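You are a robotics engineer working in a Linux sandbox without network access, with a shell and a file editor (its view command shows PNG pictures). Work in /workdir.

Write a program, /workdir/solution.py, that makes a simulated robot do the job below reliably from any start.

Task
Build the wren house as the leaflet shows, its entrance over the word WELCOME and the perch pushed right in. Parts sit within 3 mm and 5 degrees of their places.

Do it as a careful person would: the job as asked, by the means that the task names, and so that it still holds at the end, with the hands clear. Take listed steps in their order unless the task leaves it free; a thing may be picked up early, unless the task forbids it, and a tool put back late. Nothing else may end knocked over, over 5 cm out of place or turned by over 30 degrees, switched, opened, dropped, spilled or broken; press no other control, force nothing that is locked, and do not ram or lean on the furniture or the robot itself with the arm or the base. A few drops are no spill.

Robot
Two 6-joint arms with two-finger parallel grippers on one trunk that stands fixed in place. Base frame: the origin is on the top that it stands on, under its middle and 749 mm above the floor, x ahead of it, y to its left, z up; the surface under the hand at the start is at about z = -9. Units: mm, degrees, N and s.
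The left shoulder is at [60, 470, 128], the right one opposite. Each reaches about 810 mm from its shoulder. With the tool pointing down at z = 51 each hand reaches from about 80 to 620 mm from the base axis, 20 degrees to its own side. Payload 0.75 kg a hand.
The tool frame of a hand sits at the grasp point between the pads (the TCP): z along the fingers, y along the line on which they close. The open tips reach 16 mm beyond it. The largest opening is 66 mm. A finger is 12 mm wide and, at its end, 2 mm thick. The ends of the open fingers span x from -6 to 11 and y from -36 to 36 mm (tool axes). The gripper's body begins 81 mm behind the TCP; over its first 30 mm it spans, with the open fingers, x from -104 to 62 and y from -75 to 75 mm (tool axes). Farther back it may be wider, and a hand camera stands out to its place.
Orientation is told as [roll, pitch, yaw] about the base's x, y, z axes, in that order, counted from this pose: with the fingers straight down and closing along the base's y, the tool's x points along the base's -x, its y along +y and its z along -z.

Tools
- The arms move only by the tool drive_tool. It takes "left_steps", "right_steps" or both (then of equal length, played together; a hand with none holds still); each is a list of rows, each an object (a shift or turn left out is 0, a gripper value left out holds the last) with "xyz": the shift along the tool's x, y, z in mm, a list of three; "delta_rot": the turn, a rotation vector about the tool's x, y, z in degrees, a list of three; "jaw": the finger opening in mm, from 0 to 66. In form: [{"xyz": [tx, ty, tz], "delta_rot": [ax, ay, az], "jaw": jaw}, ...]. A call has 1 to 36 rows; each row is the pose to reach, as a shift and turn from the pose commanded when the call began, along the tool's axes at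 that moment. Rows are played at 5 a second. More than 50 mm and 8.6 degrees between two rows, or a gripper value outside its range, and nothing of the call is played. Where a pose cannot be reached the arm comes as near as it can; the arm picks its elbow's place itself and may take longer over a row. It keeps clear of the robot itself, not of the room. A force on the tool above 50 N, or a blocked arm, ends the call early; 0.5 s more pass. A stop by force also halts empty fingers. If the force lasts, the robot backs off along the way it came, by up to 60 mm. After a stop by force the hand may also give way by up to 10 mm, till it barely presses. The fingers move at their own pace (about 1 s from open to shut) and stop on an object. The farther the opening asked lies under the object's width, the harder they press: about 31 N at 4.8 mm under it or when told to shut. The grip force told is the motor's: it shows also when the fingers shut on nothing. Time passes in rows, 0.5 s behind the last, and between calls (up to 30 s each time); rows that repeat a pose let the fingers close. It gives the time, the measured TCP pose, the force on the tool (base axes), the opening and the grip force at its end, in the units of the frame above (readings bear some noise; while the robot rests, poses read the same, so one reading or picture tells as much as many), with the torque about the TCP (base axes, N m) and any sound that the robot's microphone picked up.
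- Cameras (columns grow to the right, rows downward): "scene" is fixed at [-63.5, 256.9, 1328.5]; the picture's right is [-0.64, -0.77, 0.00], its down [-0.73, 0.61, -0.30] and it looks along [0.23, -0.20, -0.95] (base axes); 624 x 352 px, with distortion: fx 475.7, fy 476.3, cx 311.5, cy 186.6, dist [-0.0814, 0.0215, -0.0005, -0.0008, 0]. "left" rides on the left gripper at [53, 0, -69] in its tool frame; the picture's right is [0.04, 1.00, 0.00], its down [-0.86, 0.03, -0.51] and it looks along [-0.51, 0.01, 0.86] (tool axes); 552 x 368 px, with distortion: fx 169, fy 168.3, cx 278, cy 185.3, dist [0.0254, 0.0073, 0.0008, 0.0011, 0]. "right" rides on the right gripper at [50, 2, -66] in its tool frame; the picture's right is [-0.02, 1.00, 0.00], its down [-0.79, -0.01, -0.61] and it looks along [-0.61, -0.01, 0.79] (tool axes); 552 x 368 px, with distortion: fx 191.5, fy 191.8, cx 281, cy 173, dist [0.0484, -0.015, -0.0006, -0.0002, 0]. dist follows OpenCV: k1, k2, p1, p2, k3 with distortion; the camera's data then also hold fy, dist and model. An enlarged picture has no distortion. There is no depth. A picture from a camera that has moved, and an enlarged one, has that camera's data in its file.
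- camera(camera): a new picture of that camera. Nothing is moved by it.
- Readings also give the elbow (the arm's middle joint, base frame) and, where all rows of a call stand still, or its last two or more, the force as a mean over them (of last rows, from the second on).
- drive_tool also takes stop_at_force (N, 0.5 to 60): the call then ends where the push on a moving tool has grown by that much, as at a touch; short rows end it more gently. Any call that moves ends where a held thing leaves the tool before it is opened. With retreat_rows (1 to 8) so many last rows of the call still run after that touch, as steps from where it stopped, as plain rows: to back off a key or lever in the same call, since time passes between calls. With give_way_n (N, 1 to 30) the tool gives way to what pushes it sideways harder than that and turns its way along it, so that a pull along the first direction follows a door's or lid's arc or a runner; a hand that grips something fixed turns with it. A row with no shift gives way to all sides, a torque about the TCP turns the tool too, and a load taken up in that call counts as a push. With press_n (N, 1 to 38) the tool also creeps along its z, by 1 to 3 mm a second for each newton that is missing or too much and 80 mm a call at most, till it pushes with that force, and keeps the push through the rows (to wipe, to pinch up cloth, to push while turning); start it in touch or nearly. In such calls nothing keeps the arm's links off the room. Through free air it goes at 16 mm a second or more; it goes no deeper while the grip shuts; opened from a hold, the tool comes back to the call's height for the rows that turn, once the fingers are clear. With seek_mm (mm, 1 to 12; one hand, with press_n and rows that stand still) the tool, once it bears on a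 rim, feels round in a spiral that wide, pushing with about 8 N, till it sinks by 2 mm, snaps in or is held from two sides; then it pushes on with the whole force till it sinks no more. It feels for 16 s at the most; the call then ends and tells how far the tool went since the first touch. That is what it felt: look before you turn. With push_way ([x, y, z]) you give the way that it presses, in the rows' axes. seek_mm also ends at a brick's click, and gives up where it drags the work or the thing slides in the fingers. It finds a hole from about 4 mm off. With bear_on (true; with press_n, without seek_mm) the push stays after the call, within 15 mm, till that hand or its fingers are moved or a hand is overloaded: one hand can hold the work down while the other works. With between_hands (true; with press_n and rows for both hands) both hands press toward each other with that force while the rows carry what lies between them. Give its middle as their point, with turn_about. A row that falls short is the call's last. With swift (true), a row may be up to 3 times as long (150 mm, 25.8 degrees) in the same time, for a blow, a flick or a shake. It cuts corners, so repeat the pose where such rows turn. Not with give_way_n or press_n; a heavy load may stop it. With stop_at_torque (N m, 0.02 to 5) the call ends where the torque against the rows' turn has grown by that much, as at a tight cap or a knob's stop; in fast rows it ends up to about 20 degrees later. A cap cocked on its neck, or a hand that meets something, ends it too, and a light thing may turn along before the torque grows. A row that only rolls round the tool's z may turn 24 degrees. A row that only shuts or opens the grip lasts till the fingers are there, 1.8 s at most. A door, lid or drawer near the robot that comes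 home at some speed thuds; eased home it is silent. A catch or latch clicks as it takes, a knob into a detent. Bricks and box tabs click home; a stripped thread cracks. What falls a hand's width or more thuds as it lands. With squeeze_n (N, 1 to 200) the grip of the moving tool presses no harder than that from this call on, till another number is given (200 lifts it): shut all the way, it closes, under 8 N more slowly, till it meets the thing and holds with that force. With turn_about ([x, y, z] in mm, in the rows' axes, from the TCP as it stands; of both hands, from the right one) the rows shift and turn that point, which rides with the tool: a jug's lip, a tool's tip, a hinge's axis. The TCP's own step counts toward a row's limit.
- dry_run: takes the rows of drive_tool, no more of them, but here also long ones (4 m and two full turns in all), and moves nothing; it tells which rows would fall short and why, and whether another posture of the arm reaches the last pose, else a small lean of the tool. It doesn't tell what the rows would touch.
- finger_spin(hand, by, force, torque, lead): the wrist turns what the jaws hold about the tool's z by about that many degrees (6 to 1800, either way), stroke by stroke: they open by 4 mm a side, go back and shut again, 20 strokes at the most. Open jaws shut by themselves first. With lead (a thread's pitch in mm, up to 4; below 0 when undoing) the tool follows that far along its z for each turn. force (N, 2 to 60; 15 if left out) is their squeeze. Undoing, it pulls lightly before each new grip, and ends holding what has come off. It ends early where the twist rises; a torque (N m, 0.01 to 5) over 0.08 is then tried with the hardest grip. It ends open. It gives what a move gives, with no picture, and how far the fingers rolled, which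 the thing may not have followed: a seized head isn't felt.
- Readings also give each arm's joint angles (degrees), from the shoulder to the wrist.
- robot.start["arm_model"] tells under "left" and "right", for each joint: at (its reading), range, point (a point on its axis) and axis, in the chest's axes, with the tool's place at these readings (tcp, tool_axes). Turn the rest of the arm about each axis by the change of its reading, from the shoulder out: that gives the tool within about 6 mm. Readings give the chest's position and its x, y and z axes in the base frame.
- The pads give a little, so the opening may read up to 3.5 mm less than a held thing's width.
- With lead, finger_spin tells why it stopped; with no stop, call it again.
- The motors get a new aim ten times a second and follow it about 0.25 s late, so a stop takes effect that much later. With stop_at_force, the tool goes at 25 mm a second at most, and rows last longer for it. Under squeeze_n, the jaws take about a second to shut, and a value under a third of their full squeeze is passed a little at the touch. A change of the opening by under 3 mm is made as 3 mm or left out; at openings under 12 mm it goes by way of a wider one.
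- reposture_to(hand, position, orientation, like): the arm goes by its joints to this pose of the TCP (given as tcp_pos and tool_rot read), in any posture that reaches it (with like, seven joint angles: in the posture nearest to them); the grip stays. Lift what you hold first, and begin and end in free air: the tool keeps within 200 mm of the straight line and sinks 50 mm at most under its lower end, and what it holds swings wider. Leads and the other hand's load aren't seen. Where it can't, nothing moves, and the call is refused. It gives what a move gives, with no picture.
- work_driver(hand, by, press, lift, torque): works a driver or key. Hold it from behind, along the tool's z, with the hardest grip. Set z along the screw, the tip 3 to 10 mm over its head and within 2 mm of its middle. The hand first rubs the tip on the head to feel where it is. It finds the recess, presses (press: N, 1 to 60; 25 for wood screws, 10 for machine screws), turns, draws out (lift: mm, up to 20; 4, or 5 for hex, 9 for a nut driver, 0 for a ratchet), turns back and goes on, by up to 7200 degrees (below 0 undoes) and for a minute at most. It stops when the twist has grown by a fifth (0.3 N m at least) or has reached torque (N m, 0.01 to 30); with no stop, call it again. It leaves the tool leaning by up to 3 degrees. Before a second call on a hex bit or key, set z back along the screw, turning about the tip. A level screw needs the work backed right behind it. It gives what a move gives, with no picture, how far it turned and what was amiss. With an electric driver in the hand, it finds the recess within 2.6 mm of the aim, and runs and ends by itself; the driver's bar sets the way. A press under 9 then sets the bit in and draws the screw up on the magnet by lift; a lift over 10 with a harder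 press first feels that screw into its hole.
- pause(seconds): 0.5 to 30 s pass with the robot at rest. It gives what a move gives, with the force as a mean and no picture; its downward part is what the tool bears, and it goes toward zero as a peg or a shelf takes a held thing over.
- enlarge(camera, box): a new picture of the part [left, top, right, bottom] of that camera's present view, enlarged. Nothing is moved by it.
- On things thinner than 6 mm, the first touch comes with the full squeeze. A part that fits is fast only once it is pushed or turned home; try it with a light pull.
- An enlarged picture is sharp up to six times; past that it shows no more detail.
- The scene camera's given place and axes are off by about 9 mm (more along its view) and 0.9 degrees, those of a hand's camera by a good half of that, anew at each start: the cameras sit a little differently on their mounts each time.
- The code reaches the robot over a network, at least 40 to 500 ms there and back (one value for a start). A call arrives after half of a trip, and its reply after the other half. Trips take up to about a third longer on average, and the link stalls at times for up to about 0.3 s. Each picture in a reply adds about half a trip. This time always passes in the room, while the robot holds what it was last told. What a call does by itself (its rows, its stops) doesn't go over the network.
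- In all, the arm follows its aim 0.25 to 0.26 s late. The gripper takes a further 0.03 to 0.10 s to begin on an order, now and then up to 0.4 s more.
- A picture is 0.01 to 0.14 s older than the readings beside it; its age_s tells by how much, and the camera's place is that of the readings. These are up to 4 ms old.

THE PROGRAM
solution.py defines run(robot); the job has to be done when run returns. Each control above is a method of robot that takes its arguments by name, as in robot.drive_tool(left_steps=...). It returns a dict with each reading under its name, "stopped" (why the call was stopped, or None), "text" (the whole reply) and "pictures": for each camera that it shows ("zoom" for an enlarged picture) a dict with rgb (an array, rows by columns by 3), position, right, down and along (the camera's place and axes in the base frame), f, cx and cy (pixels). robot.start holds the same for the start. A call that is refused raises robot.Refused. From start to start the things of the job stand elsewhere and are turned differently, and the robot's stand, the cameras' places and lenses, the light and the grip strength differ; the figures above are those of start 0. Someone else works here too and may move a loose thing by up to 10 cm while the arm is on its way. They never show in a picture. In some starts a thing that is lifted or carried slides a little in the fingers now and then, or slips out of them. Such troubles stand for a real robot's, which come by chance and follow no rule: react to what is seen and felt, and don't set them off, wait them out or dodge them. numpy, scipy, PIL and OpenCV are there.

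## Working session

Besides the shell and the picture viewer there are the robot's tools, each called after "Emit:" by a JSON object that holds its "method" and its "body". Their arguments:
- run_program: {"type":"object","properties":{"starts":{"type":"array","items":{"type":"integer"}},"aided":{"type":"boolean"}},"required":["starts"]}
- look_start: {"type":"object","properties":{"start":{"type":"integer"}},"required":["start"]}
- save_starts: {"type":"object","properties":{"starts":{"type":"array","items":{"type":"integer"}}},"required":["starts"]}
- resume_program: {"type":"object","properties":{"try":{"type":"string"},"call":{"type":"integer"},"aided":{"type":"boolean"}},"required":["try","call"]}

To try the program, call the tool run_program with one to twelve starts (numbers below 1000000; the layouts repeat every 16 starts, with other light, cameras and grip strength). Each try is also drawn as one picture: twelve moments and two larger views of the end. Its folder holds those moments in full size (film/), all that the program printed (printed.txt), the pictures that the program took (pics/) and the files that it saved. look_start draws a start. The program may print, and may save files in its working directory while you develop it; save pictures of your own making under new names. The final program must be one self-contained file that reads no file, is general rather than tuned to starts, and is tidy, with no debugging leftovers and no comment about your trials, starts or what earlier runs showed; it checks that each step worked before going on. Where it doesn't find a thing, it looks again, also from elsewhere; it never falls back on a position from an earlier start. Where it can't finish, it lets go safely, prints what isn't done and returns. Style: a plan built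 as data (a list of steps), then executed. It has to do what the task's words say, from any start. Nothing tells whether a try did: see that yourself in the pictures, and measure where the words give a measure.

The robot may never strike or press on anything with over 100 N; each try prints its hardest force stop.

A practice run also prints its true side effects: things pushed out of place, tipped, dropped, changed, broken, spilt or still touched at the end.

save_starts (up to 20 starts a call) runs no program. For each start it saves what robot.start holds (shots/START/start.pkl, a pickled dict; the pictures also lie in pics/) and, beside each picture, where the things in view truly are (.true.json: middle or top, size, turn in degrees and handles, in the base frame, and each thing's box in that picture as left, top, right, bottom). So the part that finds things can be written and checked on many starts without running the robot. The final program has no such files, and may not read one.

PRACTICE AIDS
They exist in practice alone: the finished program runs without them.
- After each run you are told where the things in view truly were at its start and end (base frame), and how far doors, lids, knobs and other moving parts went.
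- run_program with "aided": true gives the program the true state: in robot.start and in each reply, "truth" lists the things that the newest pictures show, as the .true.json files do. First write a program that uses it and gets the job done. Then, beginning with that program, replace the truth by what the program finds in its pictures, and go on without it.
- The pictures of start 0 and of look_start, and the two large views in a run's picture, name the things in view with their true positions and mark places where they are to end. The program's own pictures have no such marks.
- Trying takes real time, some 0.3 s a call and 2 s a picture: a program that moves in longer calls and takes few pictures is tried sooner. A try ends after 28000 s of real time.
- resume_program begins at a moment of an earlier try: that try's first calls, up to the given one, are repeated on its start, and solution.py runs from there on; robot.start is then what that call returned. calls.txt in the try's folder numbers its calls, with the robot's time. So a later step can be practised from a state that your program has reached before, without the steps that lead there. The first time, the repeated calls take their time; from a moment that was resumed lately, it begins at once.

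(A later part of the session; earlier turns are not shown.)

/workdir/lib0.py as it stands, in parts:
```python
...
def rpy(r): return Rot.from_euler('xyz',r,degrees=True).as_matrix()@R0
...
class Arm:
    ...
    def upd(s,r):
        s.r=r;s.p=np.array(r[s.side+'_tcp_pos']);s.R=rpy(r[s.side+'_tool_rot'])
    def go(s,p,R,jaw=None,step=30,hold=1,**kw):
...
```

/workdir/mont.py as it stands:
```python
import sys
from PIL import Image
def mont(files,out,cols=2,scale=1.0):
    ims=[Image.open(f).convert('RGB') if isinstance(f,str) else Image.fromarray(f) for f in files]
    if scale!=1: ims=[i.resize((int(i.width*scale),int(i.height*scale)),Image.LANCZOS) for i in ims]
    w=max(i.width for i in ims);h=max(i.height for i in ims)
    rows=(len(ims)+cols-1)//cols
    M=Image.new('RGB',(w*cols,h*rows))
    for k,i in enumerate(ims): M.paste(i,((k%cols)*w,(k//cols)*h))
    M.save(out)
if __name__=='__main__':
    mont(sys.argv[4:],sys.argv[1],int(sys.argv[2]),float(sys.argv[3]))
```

View /tmp/m.png

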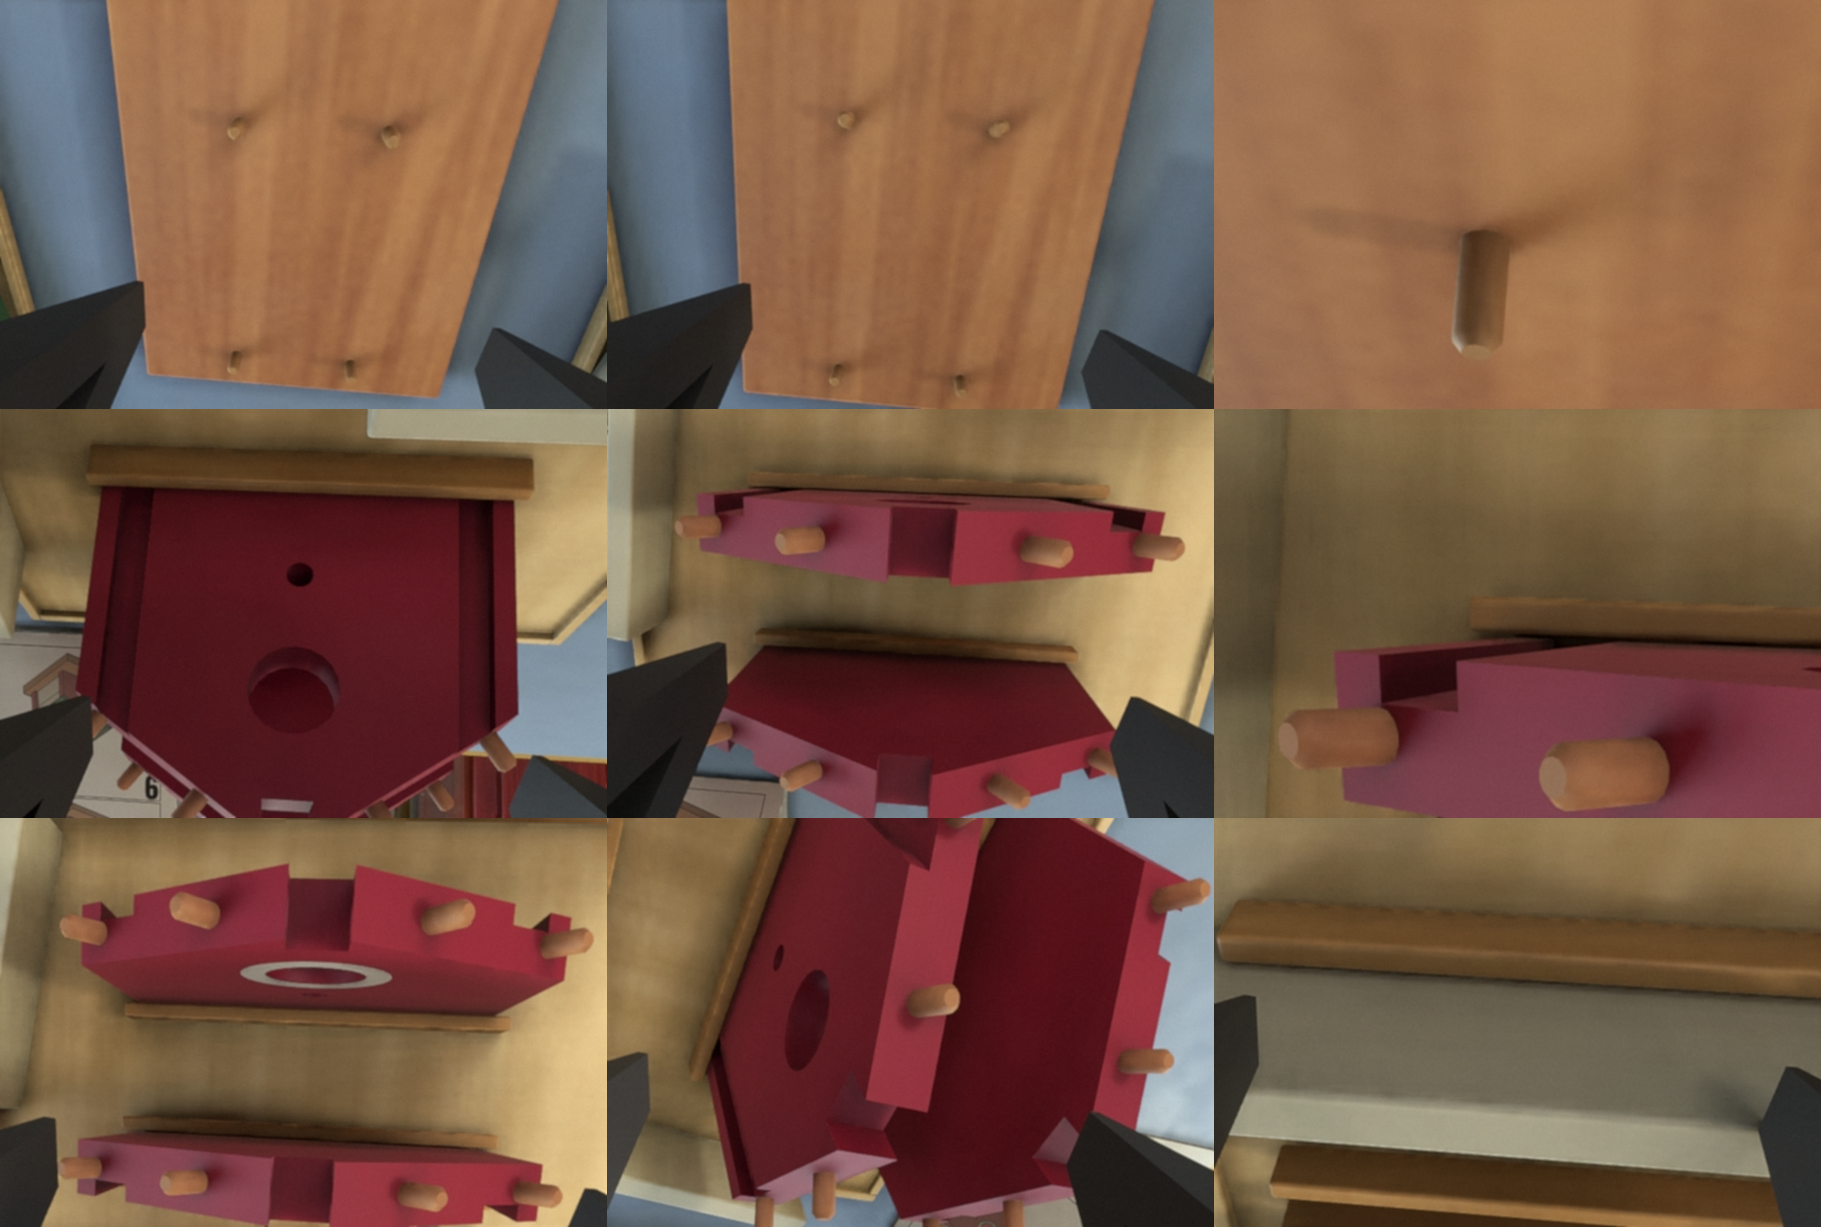

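View /tmp/m2.png

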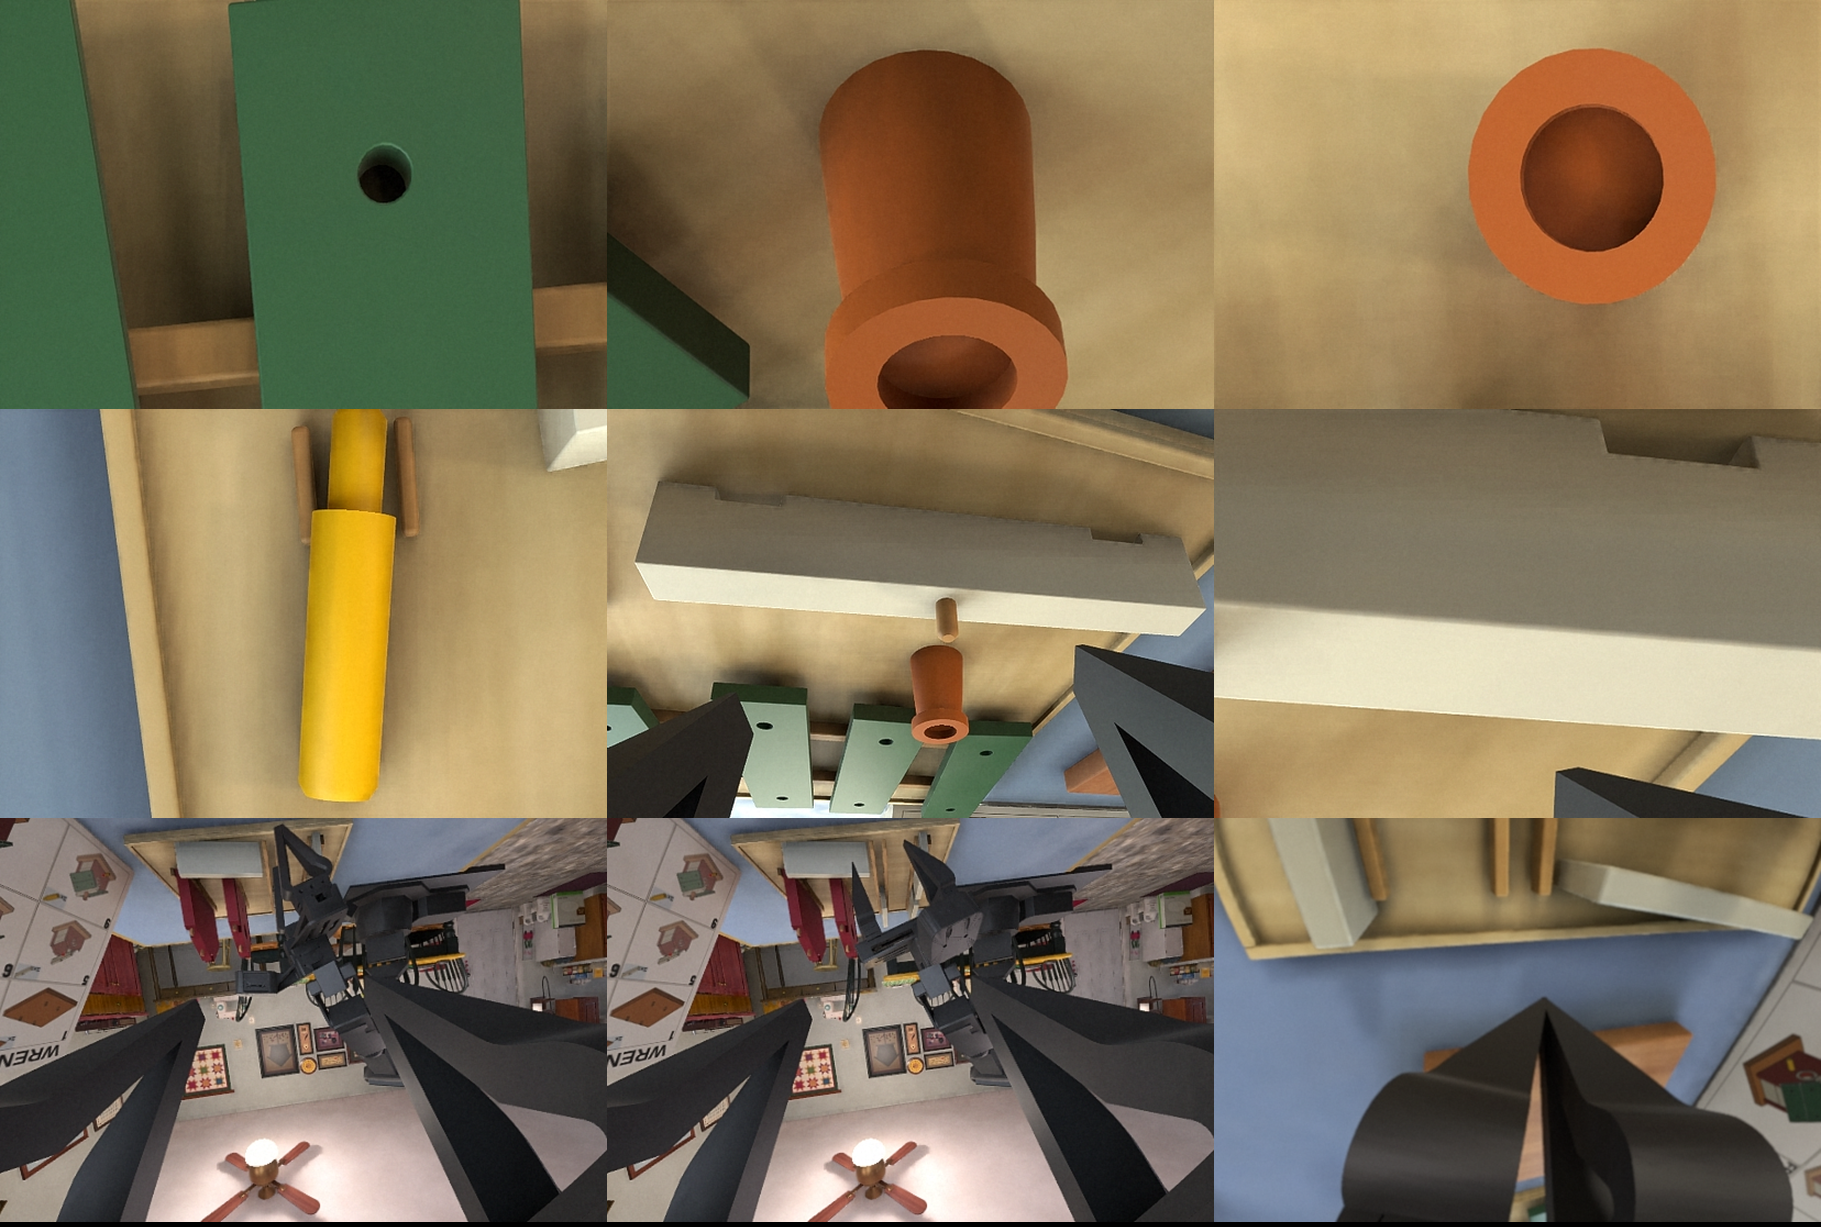

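```bash
cd /workdir
cat > kin.py <<'EOF'
import numpy as np
from scipy.spatial.transform import Rotation as Rot
SH={'left':np.array([60.,470,128]),'right':np.array([60.,-470,128])}
def Ry(a):c,s=np.cos(a),np.sin(a);return np.array([[c,0,s],[0,1,0],[-s,0,c]])
def Rz(a):c,s=np.cos(a),np.sin(a);return np.array([[c,-s,0],[s,c,0],[0,0,1]])
U=np.array([59.55,0,300]);LU=np.linalg.norm(U);AU=np.arctan2(59.55,300)
def fk(side,q,full=False):
    A=Rz(q[0]);B=A@Ry(q[1]);e=SH[side]+B@U;C=B@Ry(q[2]);w=e+300*C[:,2];D=C@Rz(q[3]);E=D@Ry(q[4]);R=E@Rz(q[5]);p=w+199.7*R[:,2]
    if full: return p,R,np.array([SH[side],SH[side],e,w,w,w]),np.array([A[:,2],A[:,1],A[:,1],C[:,2],D[:,1],R[:,2]])
    return p,R
def jac(side,q):
    p,R,P,A=fk(side,q,True)
    return np.vstack([np.cross(A,p-P).T,A.T])
def ik(side,p,R):
    w=p-199.7*R[:,2]-SH[side];q1=np.arctan2(w[1],w[0]);r=np.hypot(*w[:2]);d=np.linalg.norm(w)
    b=np.arccos(np.clip((d*d-LU*LU-9e4)/(600*LU),-1,1))
    q2=np.arctan2(r,w[2])-np.arctan2(300*np.sin(b),LU+300*np.cos(b))-AU;q3=b+AU
    M=(Rz(q1)@Ry(q2+q3)).T@R
    return np.array([q1,q2,q3,np.arctan2(M[1,2],M[0,2]),np.arccos(M[2,2]),np.arctan2(M[2,1],-M[2,0])])
def qread(r,side):
    q=np.radians(np.delete(r[side+'_joint angles'],2))
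    if side=='left':q*=[-1,1,1,-1,1,-1]
    return q
EOF
cat lib0.py kin.py > solution.py; cat >> solution.py <<'EOF'
def run(robot):
    L=Arm(robot,'left');Rr=Arm(robot,'right')
    rng=np.random.default_rng(0);log=[]
    def rec(tag): log.append((tag,Rr.cp.copy(),Rr.cR.copy(),{k:v for k,v in Rr.r.items() if k!='truth'}))
    L.go([250,300,280],rpy([0,0,0]))
    p0=np.array([230,-20,150.]);R=rpy([0,0,70])
    print(robot.dry_run(right_steps=[dict(xyz=[0,0,0])]))
    print(robot.dry_run(right_steps=[dict(xyz=[-900,0,0])])['text'])
    Rr.go(p0,R);rec('go')
    for k in range(4):
        Rr.upd(robot.pause(seconds=0.5));rec('pause')
    for ax in range(3):
        for d in [1,2,3,4,5,6,5,4,3,2,1,0,-1,-2,-3,-2,-1,0]:
            p=p0.copy();p[ax]+=d;Rr.go(p,R);rec('ax%d'%ax)
    for k in range(40):
        Rr.go(p0+rng.normal(0,5,3),Rot.from_rotvec(rng.normal(0,0.02,3)).as_matrix()@R);rec('rnd')
    pickle.dump(log,open('log.pkl','wb'))
EOF
```

```text
(no output)
```

Emit:
{"method": "run_program", "body": {"starts": [11,9], "aided": true}}

```text
start 11: the program ran to its end; ended at 110 s after 102 calls; force stops 0; side effects: none; picture: runs/008_start11/film.png
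truly, at the start (base frame, mm): wren house floor middle [353.0, 23.0, 12.0], turned -92.0 degrees; entrance gable middle [391.0, 300.0, 65.0], turned 89.0 degrees; plain gable middle [456.0, 299.0, 65.0], turned -91.0 degrees; side board middle [322.0, 365.0, 24.0], turned 89.0 degrees; side board middle [387.0, 189.0, 24.0], turned -10.0 degrees; side board middle [262.0, 366.0, 24.0], turned -91.0 degrees; side board middle [260.0, 238.0, 24.0], turned -91.0 degrees; roof slat middle [416.0, -151.0, 16.0], turned -84.0 degrees; roof slat middle [410.0, -216.0, 16.0], turned 89.0 degrees; roof slat middle [400.0, -273.0, 16.0], turned 93.0 degrees; roof slat middle [414.0, -345.0, 16.0], turned 94.0 degrees; ridge beam middle [227.0, -219.0, 24.0], turned 96.0 degrees; chimney pot middle [298.0, -202.0, 21.0], turned 119.0 degrees; perch middle [259.0, -330.0, 9.0], turned 81.0 degrees; roof rack middle [343.0, -245.0, 3.0], turned -91.0 degrees; wall rack middle [356.0, 300.0, 6.0], turned -91.0 degrees
truly, at the end (base frame, mm): wren house floor middle [353.0, 23.0, 12.0], turned -92.0 degrees; entrance gable middle [391.0, 300.0, 65.0], turned 89.0 degrees; plain gable middle [456.0, 299.0, 65.0], turned -91.0 degrees; side board middle [322.0, 365.0, 24.0], turned 89.0 degrees; side board middle [387.0, 189.0, 24.0], turned -10.0 degrees; side board middle [262.0, 366.0, 24.0], turned -91.0 degrees; side board middle [260.0, 238.0, 24.0], turned -91.0 degrees; roof slat middle [416.0, -151.0, 16.0], turned -84.0 degrees; roof slat middle [410.0, -216.0, 16.0], turned 89.0 degrees; roof slat middle [400.0, -273.0, 16.0], turned 93.0 degrees; roof slat middle [414.0, -345.0, 16.0], turned 94.0 degrees; ridge beam middle [227.0, -219.0, 24.0], turned 96.0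 degrees; chimney pot middle [298.0, -202.0, 21.0], turned 119.0 degrees; perch middle [259.0, -330.0, 9.0], turned 81.0 degrees; roof rack middle [343.0, -245.0, 3.0], turned -91.0 degrees; wall rack middle [356.0, 300.0, 6.0], turned -91.0 degrees
, 26.4, 0.0, 71.2, -1.1, 83.3, -1.4] None 94.3
right cmd [228.6 -19.6 145.8] [-0.2  0.5 68.3] got [228.8 -20.  138.3] [-0.4, 1.3, 68.4] F [-0.9, -0.3, -4.1] q [69.6, 26.4, 0.0, 69.8, -0.4, 85.1, 1.2] None 95.4
right cmd [231.5 -20.5 144.1] [-0.4  2.8 69.6] got [230.1 -20.8 146. ] [-0.4, 2.2, 69.4] F [-5.4, -13.2, -3.8] q [69.4, 26.9, 0.0, 67.4, -0.4, 87.9, -0.1] None 96.5
right cmd [227.3 -21.2 159.1] [ 0.1  0.1 68.3] got [228.6 -19.9 150. ] [-0.4, 1.1, 68.4] F [6.5, 16.8, 1.4] q [69.6, 26.1, 0.0, 68.0, -0.4, 87.0, 1.2] None 97.5
right cmd [238.2 -15.4 155.3] [ 1.   0.3 70.4] got [239.5 -16.3 157. ] [0.6, 0.0, 70.4] F [-5.8, -12.9, -3.7] q [68.2, 26.8, 0.0, 65.5, 0.6, 87.7, -2.2] None 98.6
right cmd [233.1 -20.8 142.6] [-1.7 -1.9 69.8] got [233.3 -19.3 134.4] [-1.6, -0.7, 69.8] F [6.3, 16.8, 0.6] q [69.6, 25.5, 0.0, 72.0, -1.6, 81.9, 0.0] None 99.7
right cmd [229.  -25.2 153.1] [-0.5  0.  70.6] got [227.7 -25.  141.8] [-0.7, 1.4, 70.8] F [1.4, 2.4, -6.7] q [69.6, 25.3, 0.0, 70.8, -0.7, 85.3, -1.1] None 100.7
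right cmd [227.6 -13.1 151.8] [-2.3 -0.3 68.5] got [226.8 -14.1 152.9] [-2.4, -0.6, 68.6] F [-5.0, -14.0, -4.0] q [70.9, 25.8, 0.0, 68.0, -2.5, 85.8, 2.5] None 101.8
right cmd [235.4 -20.3 148.6] [-0.7 -2.3 69.3] got [235.3 -20.2 140.4] [-1.1, -1.4, 69.1] F [6.1, 17.0, 1.4] q [69.2, 24.9, 0.0, 71.9, -1.1, 81.9, 0.1] None 102.8
right cmd [227.6 -17.1 146.7] [-2.   0.  70.8] got [227.1 -18.1 148.8] [-2.1, -0.3, 70.6] F [-4.7, -13.3, -3.2] q [70.6, 25.3, 0.0, 69.7, -2.1, 84.8, 0.1] None 103.9
right cmd [234.  -22.4 150.8] [-1.   1.2 71.6] got [233.6 -22.6 152.9] [-1.3, 0.9, 71.6] F [-4.6, -13.8, -3.3] q [69.4, 25.6, 0.0, 68.2, -1.4, 87.0, -2.2] None 104.9
right cmd [230.7  -8.4 146.1] [ 0.  -0.7 70.6] got [232.1  -7.9 148.9] [-0.3, -1.0, 70.6] F [1.2, 2.8, 3.8] q [69.7, 27.3, 0.0, 66.3, -0.3, 85.4, -0.9] None 106.0
right cmd [230.  -22.8 145.7] [ 1.2 -3.3 67.7] got [230.2 -21.3 138.4] [0.7, -2.3, 67.8] F [5.7, 16.4, 1.3] q [69.0, 23.7, 0.0, 74.2, 0.7, 79.9, 1.0] None 107.0
right cmd [226.8 -16.6 147.5] [ 1.6 -1.1 69.8] got [227.3 -17.6 150. ] [1.2, -1.3, 69.6] F [-5.1, -13.4, -3.8] q [69.2, 24.6, 0.0, 70.4, 1.2, 83.7, -0.6] None 108.1
right cmd [227.6 -25.  146.5] [ 0.8  2.  71.8] got [226.6 -24.5 149. ] [0.8, 1.9, 71.7] F [-5.6, -13.7, -3.1] q [69.2, 25.6, 0.0, 69.1, 0.7, 87.3, -2.6] None 109.2
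right cmd [223.7 -25.9 141.2] [-3.7 -0.2 68.7] got [224.8 -23.4 133.3] [-3.8, 0.9, 68.7] F [6.4, 17.5, 1.4] q [71.3, 25.3, 0.0, 72.5, -3.8, 83.2, 3.0] None 110.2

start 9: the program ran to its end; ended at 109 s after 102 calls; force stops 0; side effects: none; picture: runs/008_start9/film.png
truly, at the start (base frame, mm): wren house floor middle [371.0, 48.0, 8.0], turned 82.0 degrees; entrance gable middle [373.0, 283.0, 66.0], turned 85.0 degrees; plain gable middle [443.0, 277.0, 66.0], turned -95.0 degrees; side board middle [304.0, 358.0, 21.0], turned 85.0 degrees; side board middle [292.0, 221.0, 21.0], turned 85.0 degrees; side board middle [239.0, 364.0, 21.0], turned -95.0 degrees; side board middle [228.0, 226.0, 21.0], turned -95.0 degrees; roof slat middle [379.0, -141.0, 13.0], turned 88.0 degrees; roof slat middle [359.0, -215.0, 13.0], turned 86.0 degrees; roof slat middle [340.0, -300.0, 13.0], turned 84.0 degrees; roof slat middle [336.0, -371.0, 13.0], turned 90.0 degrees; ridge beam middle [164.0, -210.0, 22.0], turned -94.0 degrees; chimney pot middle [249.0, -131.0, 19.0], turned -43.0 degrees; perch middle [181.0, -338.0, 6.0], turned -104.0 degrees; roof rack middle [295.0, -252.0, -1.0], turned -95.0 degrees; wren house leaflet middle [577.0, -5.0, 124.0], turned -95.0 degrees
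truly, at the end (base frame, mm): wren house floor middle [371.0, 48.0, 8.0], turned 82.0 degrees; entrance gable middle [373.0, 283.0, 66.0], turned 85.0 degrees; plain gable middle [443.0, 277.0, 66.0], turned -95.0 degrees; side board middle [304.0, 358.0, 21.0], turned 85.0 degrees; side board middle [292.0, 221.0, 21.0], turned 85.0 degrees; side board middle [239.0, 364.0, 21.0], turned -95.0 degrees; side board middle [228.0, 226.0, 21.0], turned -95.0 degrees; roof slat middle [379.0, -141.0, 13.0], turned 88.0 degrees; roof slat middle [359.0, -215.0, 13.0], turned 86.0 degrees; roof slat middle [340.0, -300.0, 13.0], turned 84.0 degrees; roof slat middle [336.0, -371.0, 13.0], turned 90.0 degrees; ridge beam middle [164.0, -210.0, 22.0], turned -94.0 degrees; chimney pot middle [249.0, -131.0, 19.0], turned -43.0 degrees; roof rack middle [295.0, -252.0, -1.0], turned -95.0 degrees; wall rack middle [336.0, 286.0, 2.0], turned -95.0 degrees; wren house leaflet middle [577.0, -5.0, 124.0], turned -95.0 degrees
6.3, 0.0, 71.0, -1.1, 83.7, -1.5] None 93.3
right cmd [228.6 -19.6 145.8] [-0.2  0.5 68.3] got [229.6 -20.6 140.8] [-0.8, 1.2, 68.2] F [2.8, 5.2, 0.3] q [69.6, 26.2, 0.0, 69.5, -0.8, 85.5, 1.4] None 94.4
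right cmd [231.5 -20.5 144.1] [-0.4  2.8 69.6] got [230.3 -22.  146.4] [-0.7, 2.4, 69.6] F [-4.1, -12.5, -3.4] q [69.5, 26.9, 0.0, 67.5, -0.7, 88.1, -0.1] None 95.5
right cmd [227.3 -21.2 159.1] [ 0.1  0.1 68.3] got [228.7 -20.8 151.5] [-0.4, 1.2, 68.3] F [6.1, 15.7, 1.5] q [69.6, 26.0, 0.0, 68.0, -0.4, 87.3, 1.2] None 96.5
right cmd [238.2 -15.4 155.3] [ 1.   0.3 70.4] got [237.9 -16.9 157.3] [0.6, 0.0, 70.4] F [-5.1, -12.5, -2.8] q [68.3, 26.5, 0.0, 65.9, 0.6, 87.6, -2.1] None 97.6
right cmd [233.1 -20.8 142.6] [-1.7 -1.9 69.8] got [233.5 -19.8 135.2] [-1.7, -0.8, 70.0] F [6.1, 15.7, 1.7] q [69.6, 25.3, 0.0, 72.2, -1.8, 81.7, -0.2] None 98.7
right cmd [229.  -25.2 153.1] [-0.5  0.  70.6] got [229.1 -25.8 141.5] [-1.0, 1.1, 70.6] F [1.1, 3.0, -5.4] q [69.6, 25.1, 0.0, 71.3, -1.0, 84.8, -0.9] None 99.7
right cmd [227.6 -13.1 151.8] [-2.3 -0.3 68.5] got [227.8 -13.9 153.4] [-2.5, -0.4, 68.7] F [-4.4, -13.0, -3.1] q [70.8, 26.1, 0.0, 67.5, -2.5, 86.3, 2.3] None 100.8
right cmd [235.4 -20.3 148.6] [-0.7 -2.3 69.3] got [237.6 -20.  141.2] [-1.3, -1.4, 69.3] F [5.7, 16.5, 1.0] q [69.0, 25.1, 0.0, 71.4, -1.3, 82.2, -0.1] None 101.8
right cmd [227.6 -17.1 146.7] [-2.   0.  70.8] got [227.9 -18.  148.5] [-2.2, -0.1, 70.8] F [-4.1, -11.9, -2.6] q [70.5, 25.5, 0.0, 69.3, -2.2, 85.1, -0.1] None 102.9
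right cmd [234.  -22.4 150.8] [-1.   1.2 71.6] got [234.5 -22.9 152.7] [-1.6, 1.0, 71.1] F [-5.1, -12.6, -3.0] q [69.4, 25.7, 0.0, 68.1, -1.7, 87.2, -1.7] None 104.0
right cmd [230.7  -8.4 146.1] [ 0.  -0.7 70.6] got [231.3 -10.3 148.4] [-0.5, -0.4, 70.8] F [-4.3, -11.9, -1.3] q [69.7, 27.1, 0.0, 66.6, -0.5, 85.9, -1.0] None 105.0
right cmd [230.  -22.8 145.7] [ 1.2 -3.3 67.7] got [231.6 -21.  139.3] [0.6, -2.1, 67.8] F [6.0, 16.0, 1.1] q [68.9, 23.9, 0.0, 73.7, 0.6, 80.3, 0.9] None 106.1
right cmd [226.8 -16.6 147.5] [ 1.6 -1.1 69.8] got [228.8 -17.9 150.2] [0.9, -1.4, 69.5] F [-4.2, -11.6, -2.9] q [69.2, 24.6, 0.0, 70.5, 0.9, 83.6, -0.5] None 107.2
right cmd [227.6 -25.  146.5] [ 0.8  2.  71.8] got [227.2 -25.6 149.6] [0.5, 1.9, 71.6] F [-5.1, -12.5, -2.9] q [69.2, 25.4, 0.0, 69.2, 0.5, 87.4, -2.6] None 108.2
right cmd [223.7 -25.9 141.2] [-3.7 -0.2 68.7] got [223.5 -24.6 134.6] [-3.7, 0.6, 69.1] F [5.3, 15.7, 0.6] q [71.4, 24.8, 0.0, 73.1, -3.7, 82.9, 2.7] None 109.3
```

```bash
cd /workdir; sed -n 2,4p runs/008_start11/printed.txt | cut -c1-600; python3 - <<'EOF'
from lib0 import *; from kin import *
try:
    import matplotlib; print('mpl ok')
except Exception as e: print(e)
np.set_printoptions(suppress=True,linewidth=200,precision=2)
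log=pickle.load(open('runs/008_start11/log.pkl','rb'))
qp=None
for tag,cp,cR,r in log[:5]+log[41:75]:
    qc=ik('right',cp,cR);q=ik('right',np.array(r['right_tcp_pos']),rpy(r['right_tool_rot']))
    J=jac('right',q);tau=J[:3].T@r['right_force']/1000+J[3:].T@r['right_ft_torque']
    if qp is None:qp=q
    print(tag,'e',np.degrees(qc-q),'dq',np.degrees(q-qp),'tau',tau);qp=q
EOF
python3 -c "import numba" ; which gcc g++ cc; pip list 2>/dev/null | head -40
```

```text
{'stopped': None, 'text': 'every row is in reach', 'every row is in reach': '', 'truth': [{'name': 'wren house floor', 'centre': [353.0, 23.0, 12.0], 'size': [160.0, 180.0, 32.0], 'yaw': -92.0, 'tilt': 0, 'foot_top_z': [-4.0, 28.0]}, {'name': 'entrance gable', 'centre': [391.0, 300.0, 65.0], 'size': [136.0, 16.0, 123.0], 'yaw': 89.0, 'tilt': 0, 'foot_top_z': [4.0, 127.0]}, {'name': 'plain gable', 'centre': [456.0, 299.0, 65.0], 'size': [136.0, 16.0, 123.0], 'yaw': -91.0, 'tilt': 0, 'foot_top_z': [4.0, 127.0]}, {'name': 'side board', 'centre': [322.0, 365.0, 24.0], 'size': [105.0, 10.0, 40.0], 
right hand would fall short: row 1 (row 1: the arm is stretched; short by 816.0 mm and 0.0 degrees; no clear posture reaches the last pose from here)
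right cmd [230. -20. 150.] [ 0.  0. 70.] got [230.8 -20.2 156.1] [-0.1, -0.6, 69.6] F [-0.6, -0.8, 3.3] q [69.2, 24.8, 0.0, 69.0, -0.1, 85.7, -0.4] None 5.2
No module named 'matplotlib'
go e [ 0.06  0.54  0.3   0.1  -0.24 -0.35] dq [0. 0. 0. 0. 0. 0.] tau [ 0.12 -1.52 -0.69  0.03  0.28  0.01]
pause e [ 0.06  0.54  0.27  0.1  -0.2  -0.35] dq [ 0.    0.    0.03 -0.   -0.04  0.  ] tau [-0.06 -1.22 -0.47 -0.03  0.28  0.01]
pause e [ 0.06  0.54  0.27  0.1  -0.2  -0.35] dq [0. 0. 0. 0. 0. 0.] tau [ 0.11 -1.1  -0.4   0.03  0.27 -0.01]
pause e [ 0.06  0.54  0.27  0.1  -0.2  -0.35] dq [0. 0. 0. 0. 0. 0.] tau [ 0.05 -1.03 -0.25  0.    0.38  0.03]
pause e [ 0.06  0.54  0.27  0.1  -0.2  -0.35] dq [0. 0. 0. 0. 0. 0.] tau [-0.36 -1.57 -0.64 -0.13  0.32  0.01]
ax2 e [-0.06 -0.9  -0.15  0.11 -0.05 -0.17] dq [ 0.12  1.41  0.26 -0.01  0.03 -0.18] tau [ 0.39  1.83  1.32  0.14 -0.06 -0.02]
ax2 e [-0.07 -0.86 -0.23  0.11  0.09 -0.18] dq [ 0.01 -0.05 -0.09  0.    0.04  0.01] tau [-0.14  1.4  -0.39 -0.05 -1.24 -0.01]
ax2 e [-0.07 -0.94 -0.28  0.11  0.02 -0.17] dq [-0.    0.06 -0.12 -0.    0.25 -0.01] tau [ 0.06  2.27  1.33  0.02 -0.29  0.  ]
ax2 e [-0.06 -0.92 -0.07  0.11 -0.01 -0.17] dq [-0.   -0.03 -0.38  0.    0.21 -0.01] tau [-0.3   1.72  0.6  -0.11 -0.59  0.01]
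ax2 e [-0.05 -1.    0.09  0.11 -0.19 -0.16] dq [-0.01  0.06 -0.33 -0.    0.37 -0.01] tau [ 0.26  1.69  0.69  0.13 -0.48  0.03]
ax2 e [-0.09 -0.92 -0.03  0.11 -0.15 -0.19] dq [ 0.04 -0.09 -0.04  0.    0.14  0.04] tau [-0.13  1.99  1.2  -0.05 -0.24  0.  ]
ax2 e [-0.09 -0.91  0.14  0.11 -0.33 -0.19] dq [0. 0. 0. 0. 0. 0.] tau [-0.07  1.29 -0.14 -0.07 -0.82  0.01]
ax2 e [-0.09 -0.92  0.34  0.11 -0.52 -0.2 ] dq [ 0.    0.02 -0.03  0.    0.01  0.  ] tau [ 0.07  0.71 -1.18  0.07 -1.19  0.02]
ax2 e [-0.08 -0.92  0.54  0.11 -0.62 -0.19] dq [-0.01  0.02 -0.04  0.   -0.09 -0.01] tau [ 0.09  0.08 -2.34  0.   -1.82 -0.01]
ax2 e [-0.06 -0.93  0.73  0.11 -0.5  -0.17] dq [-0.03  0.02 -0.02  0.   -0.3  -0.03] tau [ 0.54 -0.32 -2.82  0.2  -2.01 -0.01]
ax2 e [-0.06 -0.85  0.67  0.11 -0.43 -0.17] dq [-0.   -0.07  0.22  0.   -0.26  0.  ] tau [ 0.07 -0.44 -3.36 -0.   -2.41 -0.01]
ax2 e [-0.06 -0.86  0.61  0.11 -0.44 -0.16] dq [-0.    0.03  0.23 -0.   -0.17 -0.  ] tau [-0.28 -0.64 -3.4  -0.12 -2.31  0.01]
ax2 e [-0.06 -0.89  0.67  0.11 -0.58 -0.17] dq [ 0.    0.05  0.1  -0.   -0.05  0.  ] tau [ 0.06 -0.85 -3.77  0.02 -2.53  0.01]
ax2 e [-0.07 -0.79  0.48  0.11 -0.39 -0.18] dq [ 0.01 -0.08  0.35  0.   -0.36  0.01] tau [-0.11 -0.59 -3.2  -0.07 -2.16  0.01]
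ax2 e [-0.06 -0.77  0.63  0.11 -0.46 -0.17] dq [-0.01  0.    0.01  0.   -0.12 -0.01] tau [ 0.19 -0.42 -2.35  0.06 -1.55 -0.04]
ax2 e [-0.07 -0.78  0.46  0.11 -0.27 -0.18] dq [ 0.01 -0.01  0.01  0.   -0.    0.01] tau [-0.02 -0.44 -2.59 -0.03 -1.83 -0.  ]
ax2 e [-0.07 -0.8   0.3   0.11 -0.09 -0.18] dq [0. 0. 0. 0. 0. 0.] tau [-0.04  0.2  -1.73 -0.02 -1.64 -0.01]
ax2 e [-0.06 -0.86  0.19  0.11 -0.03 -0.17] dq [-0.01  0.04 -0.06 -0.    0.12 -0.01] tau [-0.09  0.81 -0.63 -0.07 -1.17 -0.01]
rnd e [ 0.07 -1.32  0.35 -0.12 -0.25 -0.24] dq [-0.    0.07 -0.14 -0.31  0.26 -0.18] tau [-0.25  1.68 -0.05 -0.02 -1.13  0.01]
rnd e [-0.07  0.6  -0.59  0.13  0.31 -0.02] dq [-0.02  0.9  -2.34 -0.9   1.33  0.01] tau [ 0.52  1.02  3.94  0.37  2.63 -0.03]
rnd e [-0.24 -1.22  0.29  0.5  -0.1  -0.12] dq [ 1.83 -1.12  4.41 -0.06 -2.44  2.19] tau [ 0.16 -0.17 -4.45 -0.   -3.38 -0.04]
rnd e [-0.02 -0.72 -0.24  0.34 -0.27 -0.36] dq [-1.79 -0.07 -1.23  0.87 -0.84 -2.16] tau [-0.22  2.06  1.69 -0.17  0.39  0.02]
rnd e [-0.14  0.48 -0.27 -0.06  0.2  -0.29] dq [-0.05  0.02 -1.36 -0.31  2.23 -0.05] tau [0.61 1.05 3.75 0.37 2.45 0.03]
rnd e [ 0.07 -1.42  0.72  0.46 -0.5  -0.29] dq [ 0.25 -0.2   1.81  0.8  -1.3   0.19] tau [-0.21 -0.51 -4.36 -0.18 -3.12 -0.04]
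rnd e [ 0.13 -0.99  0.03  0.03 -0.03 -0.22] dq [ 0.24 -1.52  1.54 -0.77 -1.85 -0.96] tau [-0.08 -0.17 -4.03  0.05 -3.    0.01]
rnd e [ 0.08  0.57 -0.43  0.23  0.36 -0.18] dq [-1.75  2.6  -5.74  1.95  4.74 -2.5 ] tau [-0.17  1.12  3.87 -0.13  2.54  0.04]
rnd e [ 0.28  0.1   0.23  0.03 -0.22  0.03] dq [ 0.45  1.49 -2.42 -1.71  1.63  2.01] tau [-0.3   1.7   3.93 -0.02  2.5  -0.02]
rnd e [-0.01 -1.62  0.85 -0.02 -0.35  0.34] dq [ 2.02 -2.44  6.05 -0.47 -4.88  3.01] tau [ 0.14  0.07 -4.44  0.1  -3.55 -0.01]
rnd e [-0.02 -1.38 -0.06  0.26  0.21 -0.24] dq [-1.29 -0.2  -0.4   0.9   2.59 -1.28] tau [-0.03  2.33  0.52 -0.08 -1.01  0.02]
rnd e [-0.16  0.29 -0.28  0.19  0.19 -0.42] dq [-0.04  3.26 -6.71 -0.94  3.73 -1.05] tau [0.17 1.3  4.11 0.15 2.73 0.03]
rnd e [-0.13 -1.61  0.9   0.21 -0.62 -0.28] dq [ 0.05 -1.52  3.26 -0.42 -1.46 -0.32] tau [-0.06 -0.46 -4.72 -0.04 -3.6  -0.03]
rnd e [-0.03  0.31 -0.26  0.34 -0.23  0.22] dq [ 0.71  0.11 -0.61  0.48 -1.25  2.63] tau [ 0.12  1.08  3.92 -0.06  3.03 -0.01]
rnd e [ 0.04 -1.2   0.09  0.19  0.23 -0.12] dq [ 0.24 -2.21  5.31  0.51 -4.63 -2.53] tau [-0.2   0.05 -4.27 -0.2  -3.34 -0.  ]
rnd e [-0.3   0.25 -0.29  0.38  0.35 -0.  ] dq [-0.12  2.   -4.23  0.07  3.63  0.14] tau [-0.31  1.01  3.81 -0.15  2.55 -0.01]Traceback (most recent call last):
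  File "<string>", line 1, in <module>
    import numba
ModuleNotFoundError: No module named 'numba'
which: no gcc in (/usr/local/sbin:/usr/local/bin:/usr/sbin:/usr/bin:/sbin:/bin)
which: no g++ in (/usr/local/sbin:/usr/local/bin:/usr/sbin:/usr/bin:/sbin:/bin)
which: no cc in (/usr/local/sbin:/usr/local/bin:/usr/sbin:/usr/bin:/sbin:/bin)
```

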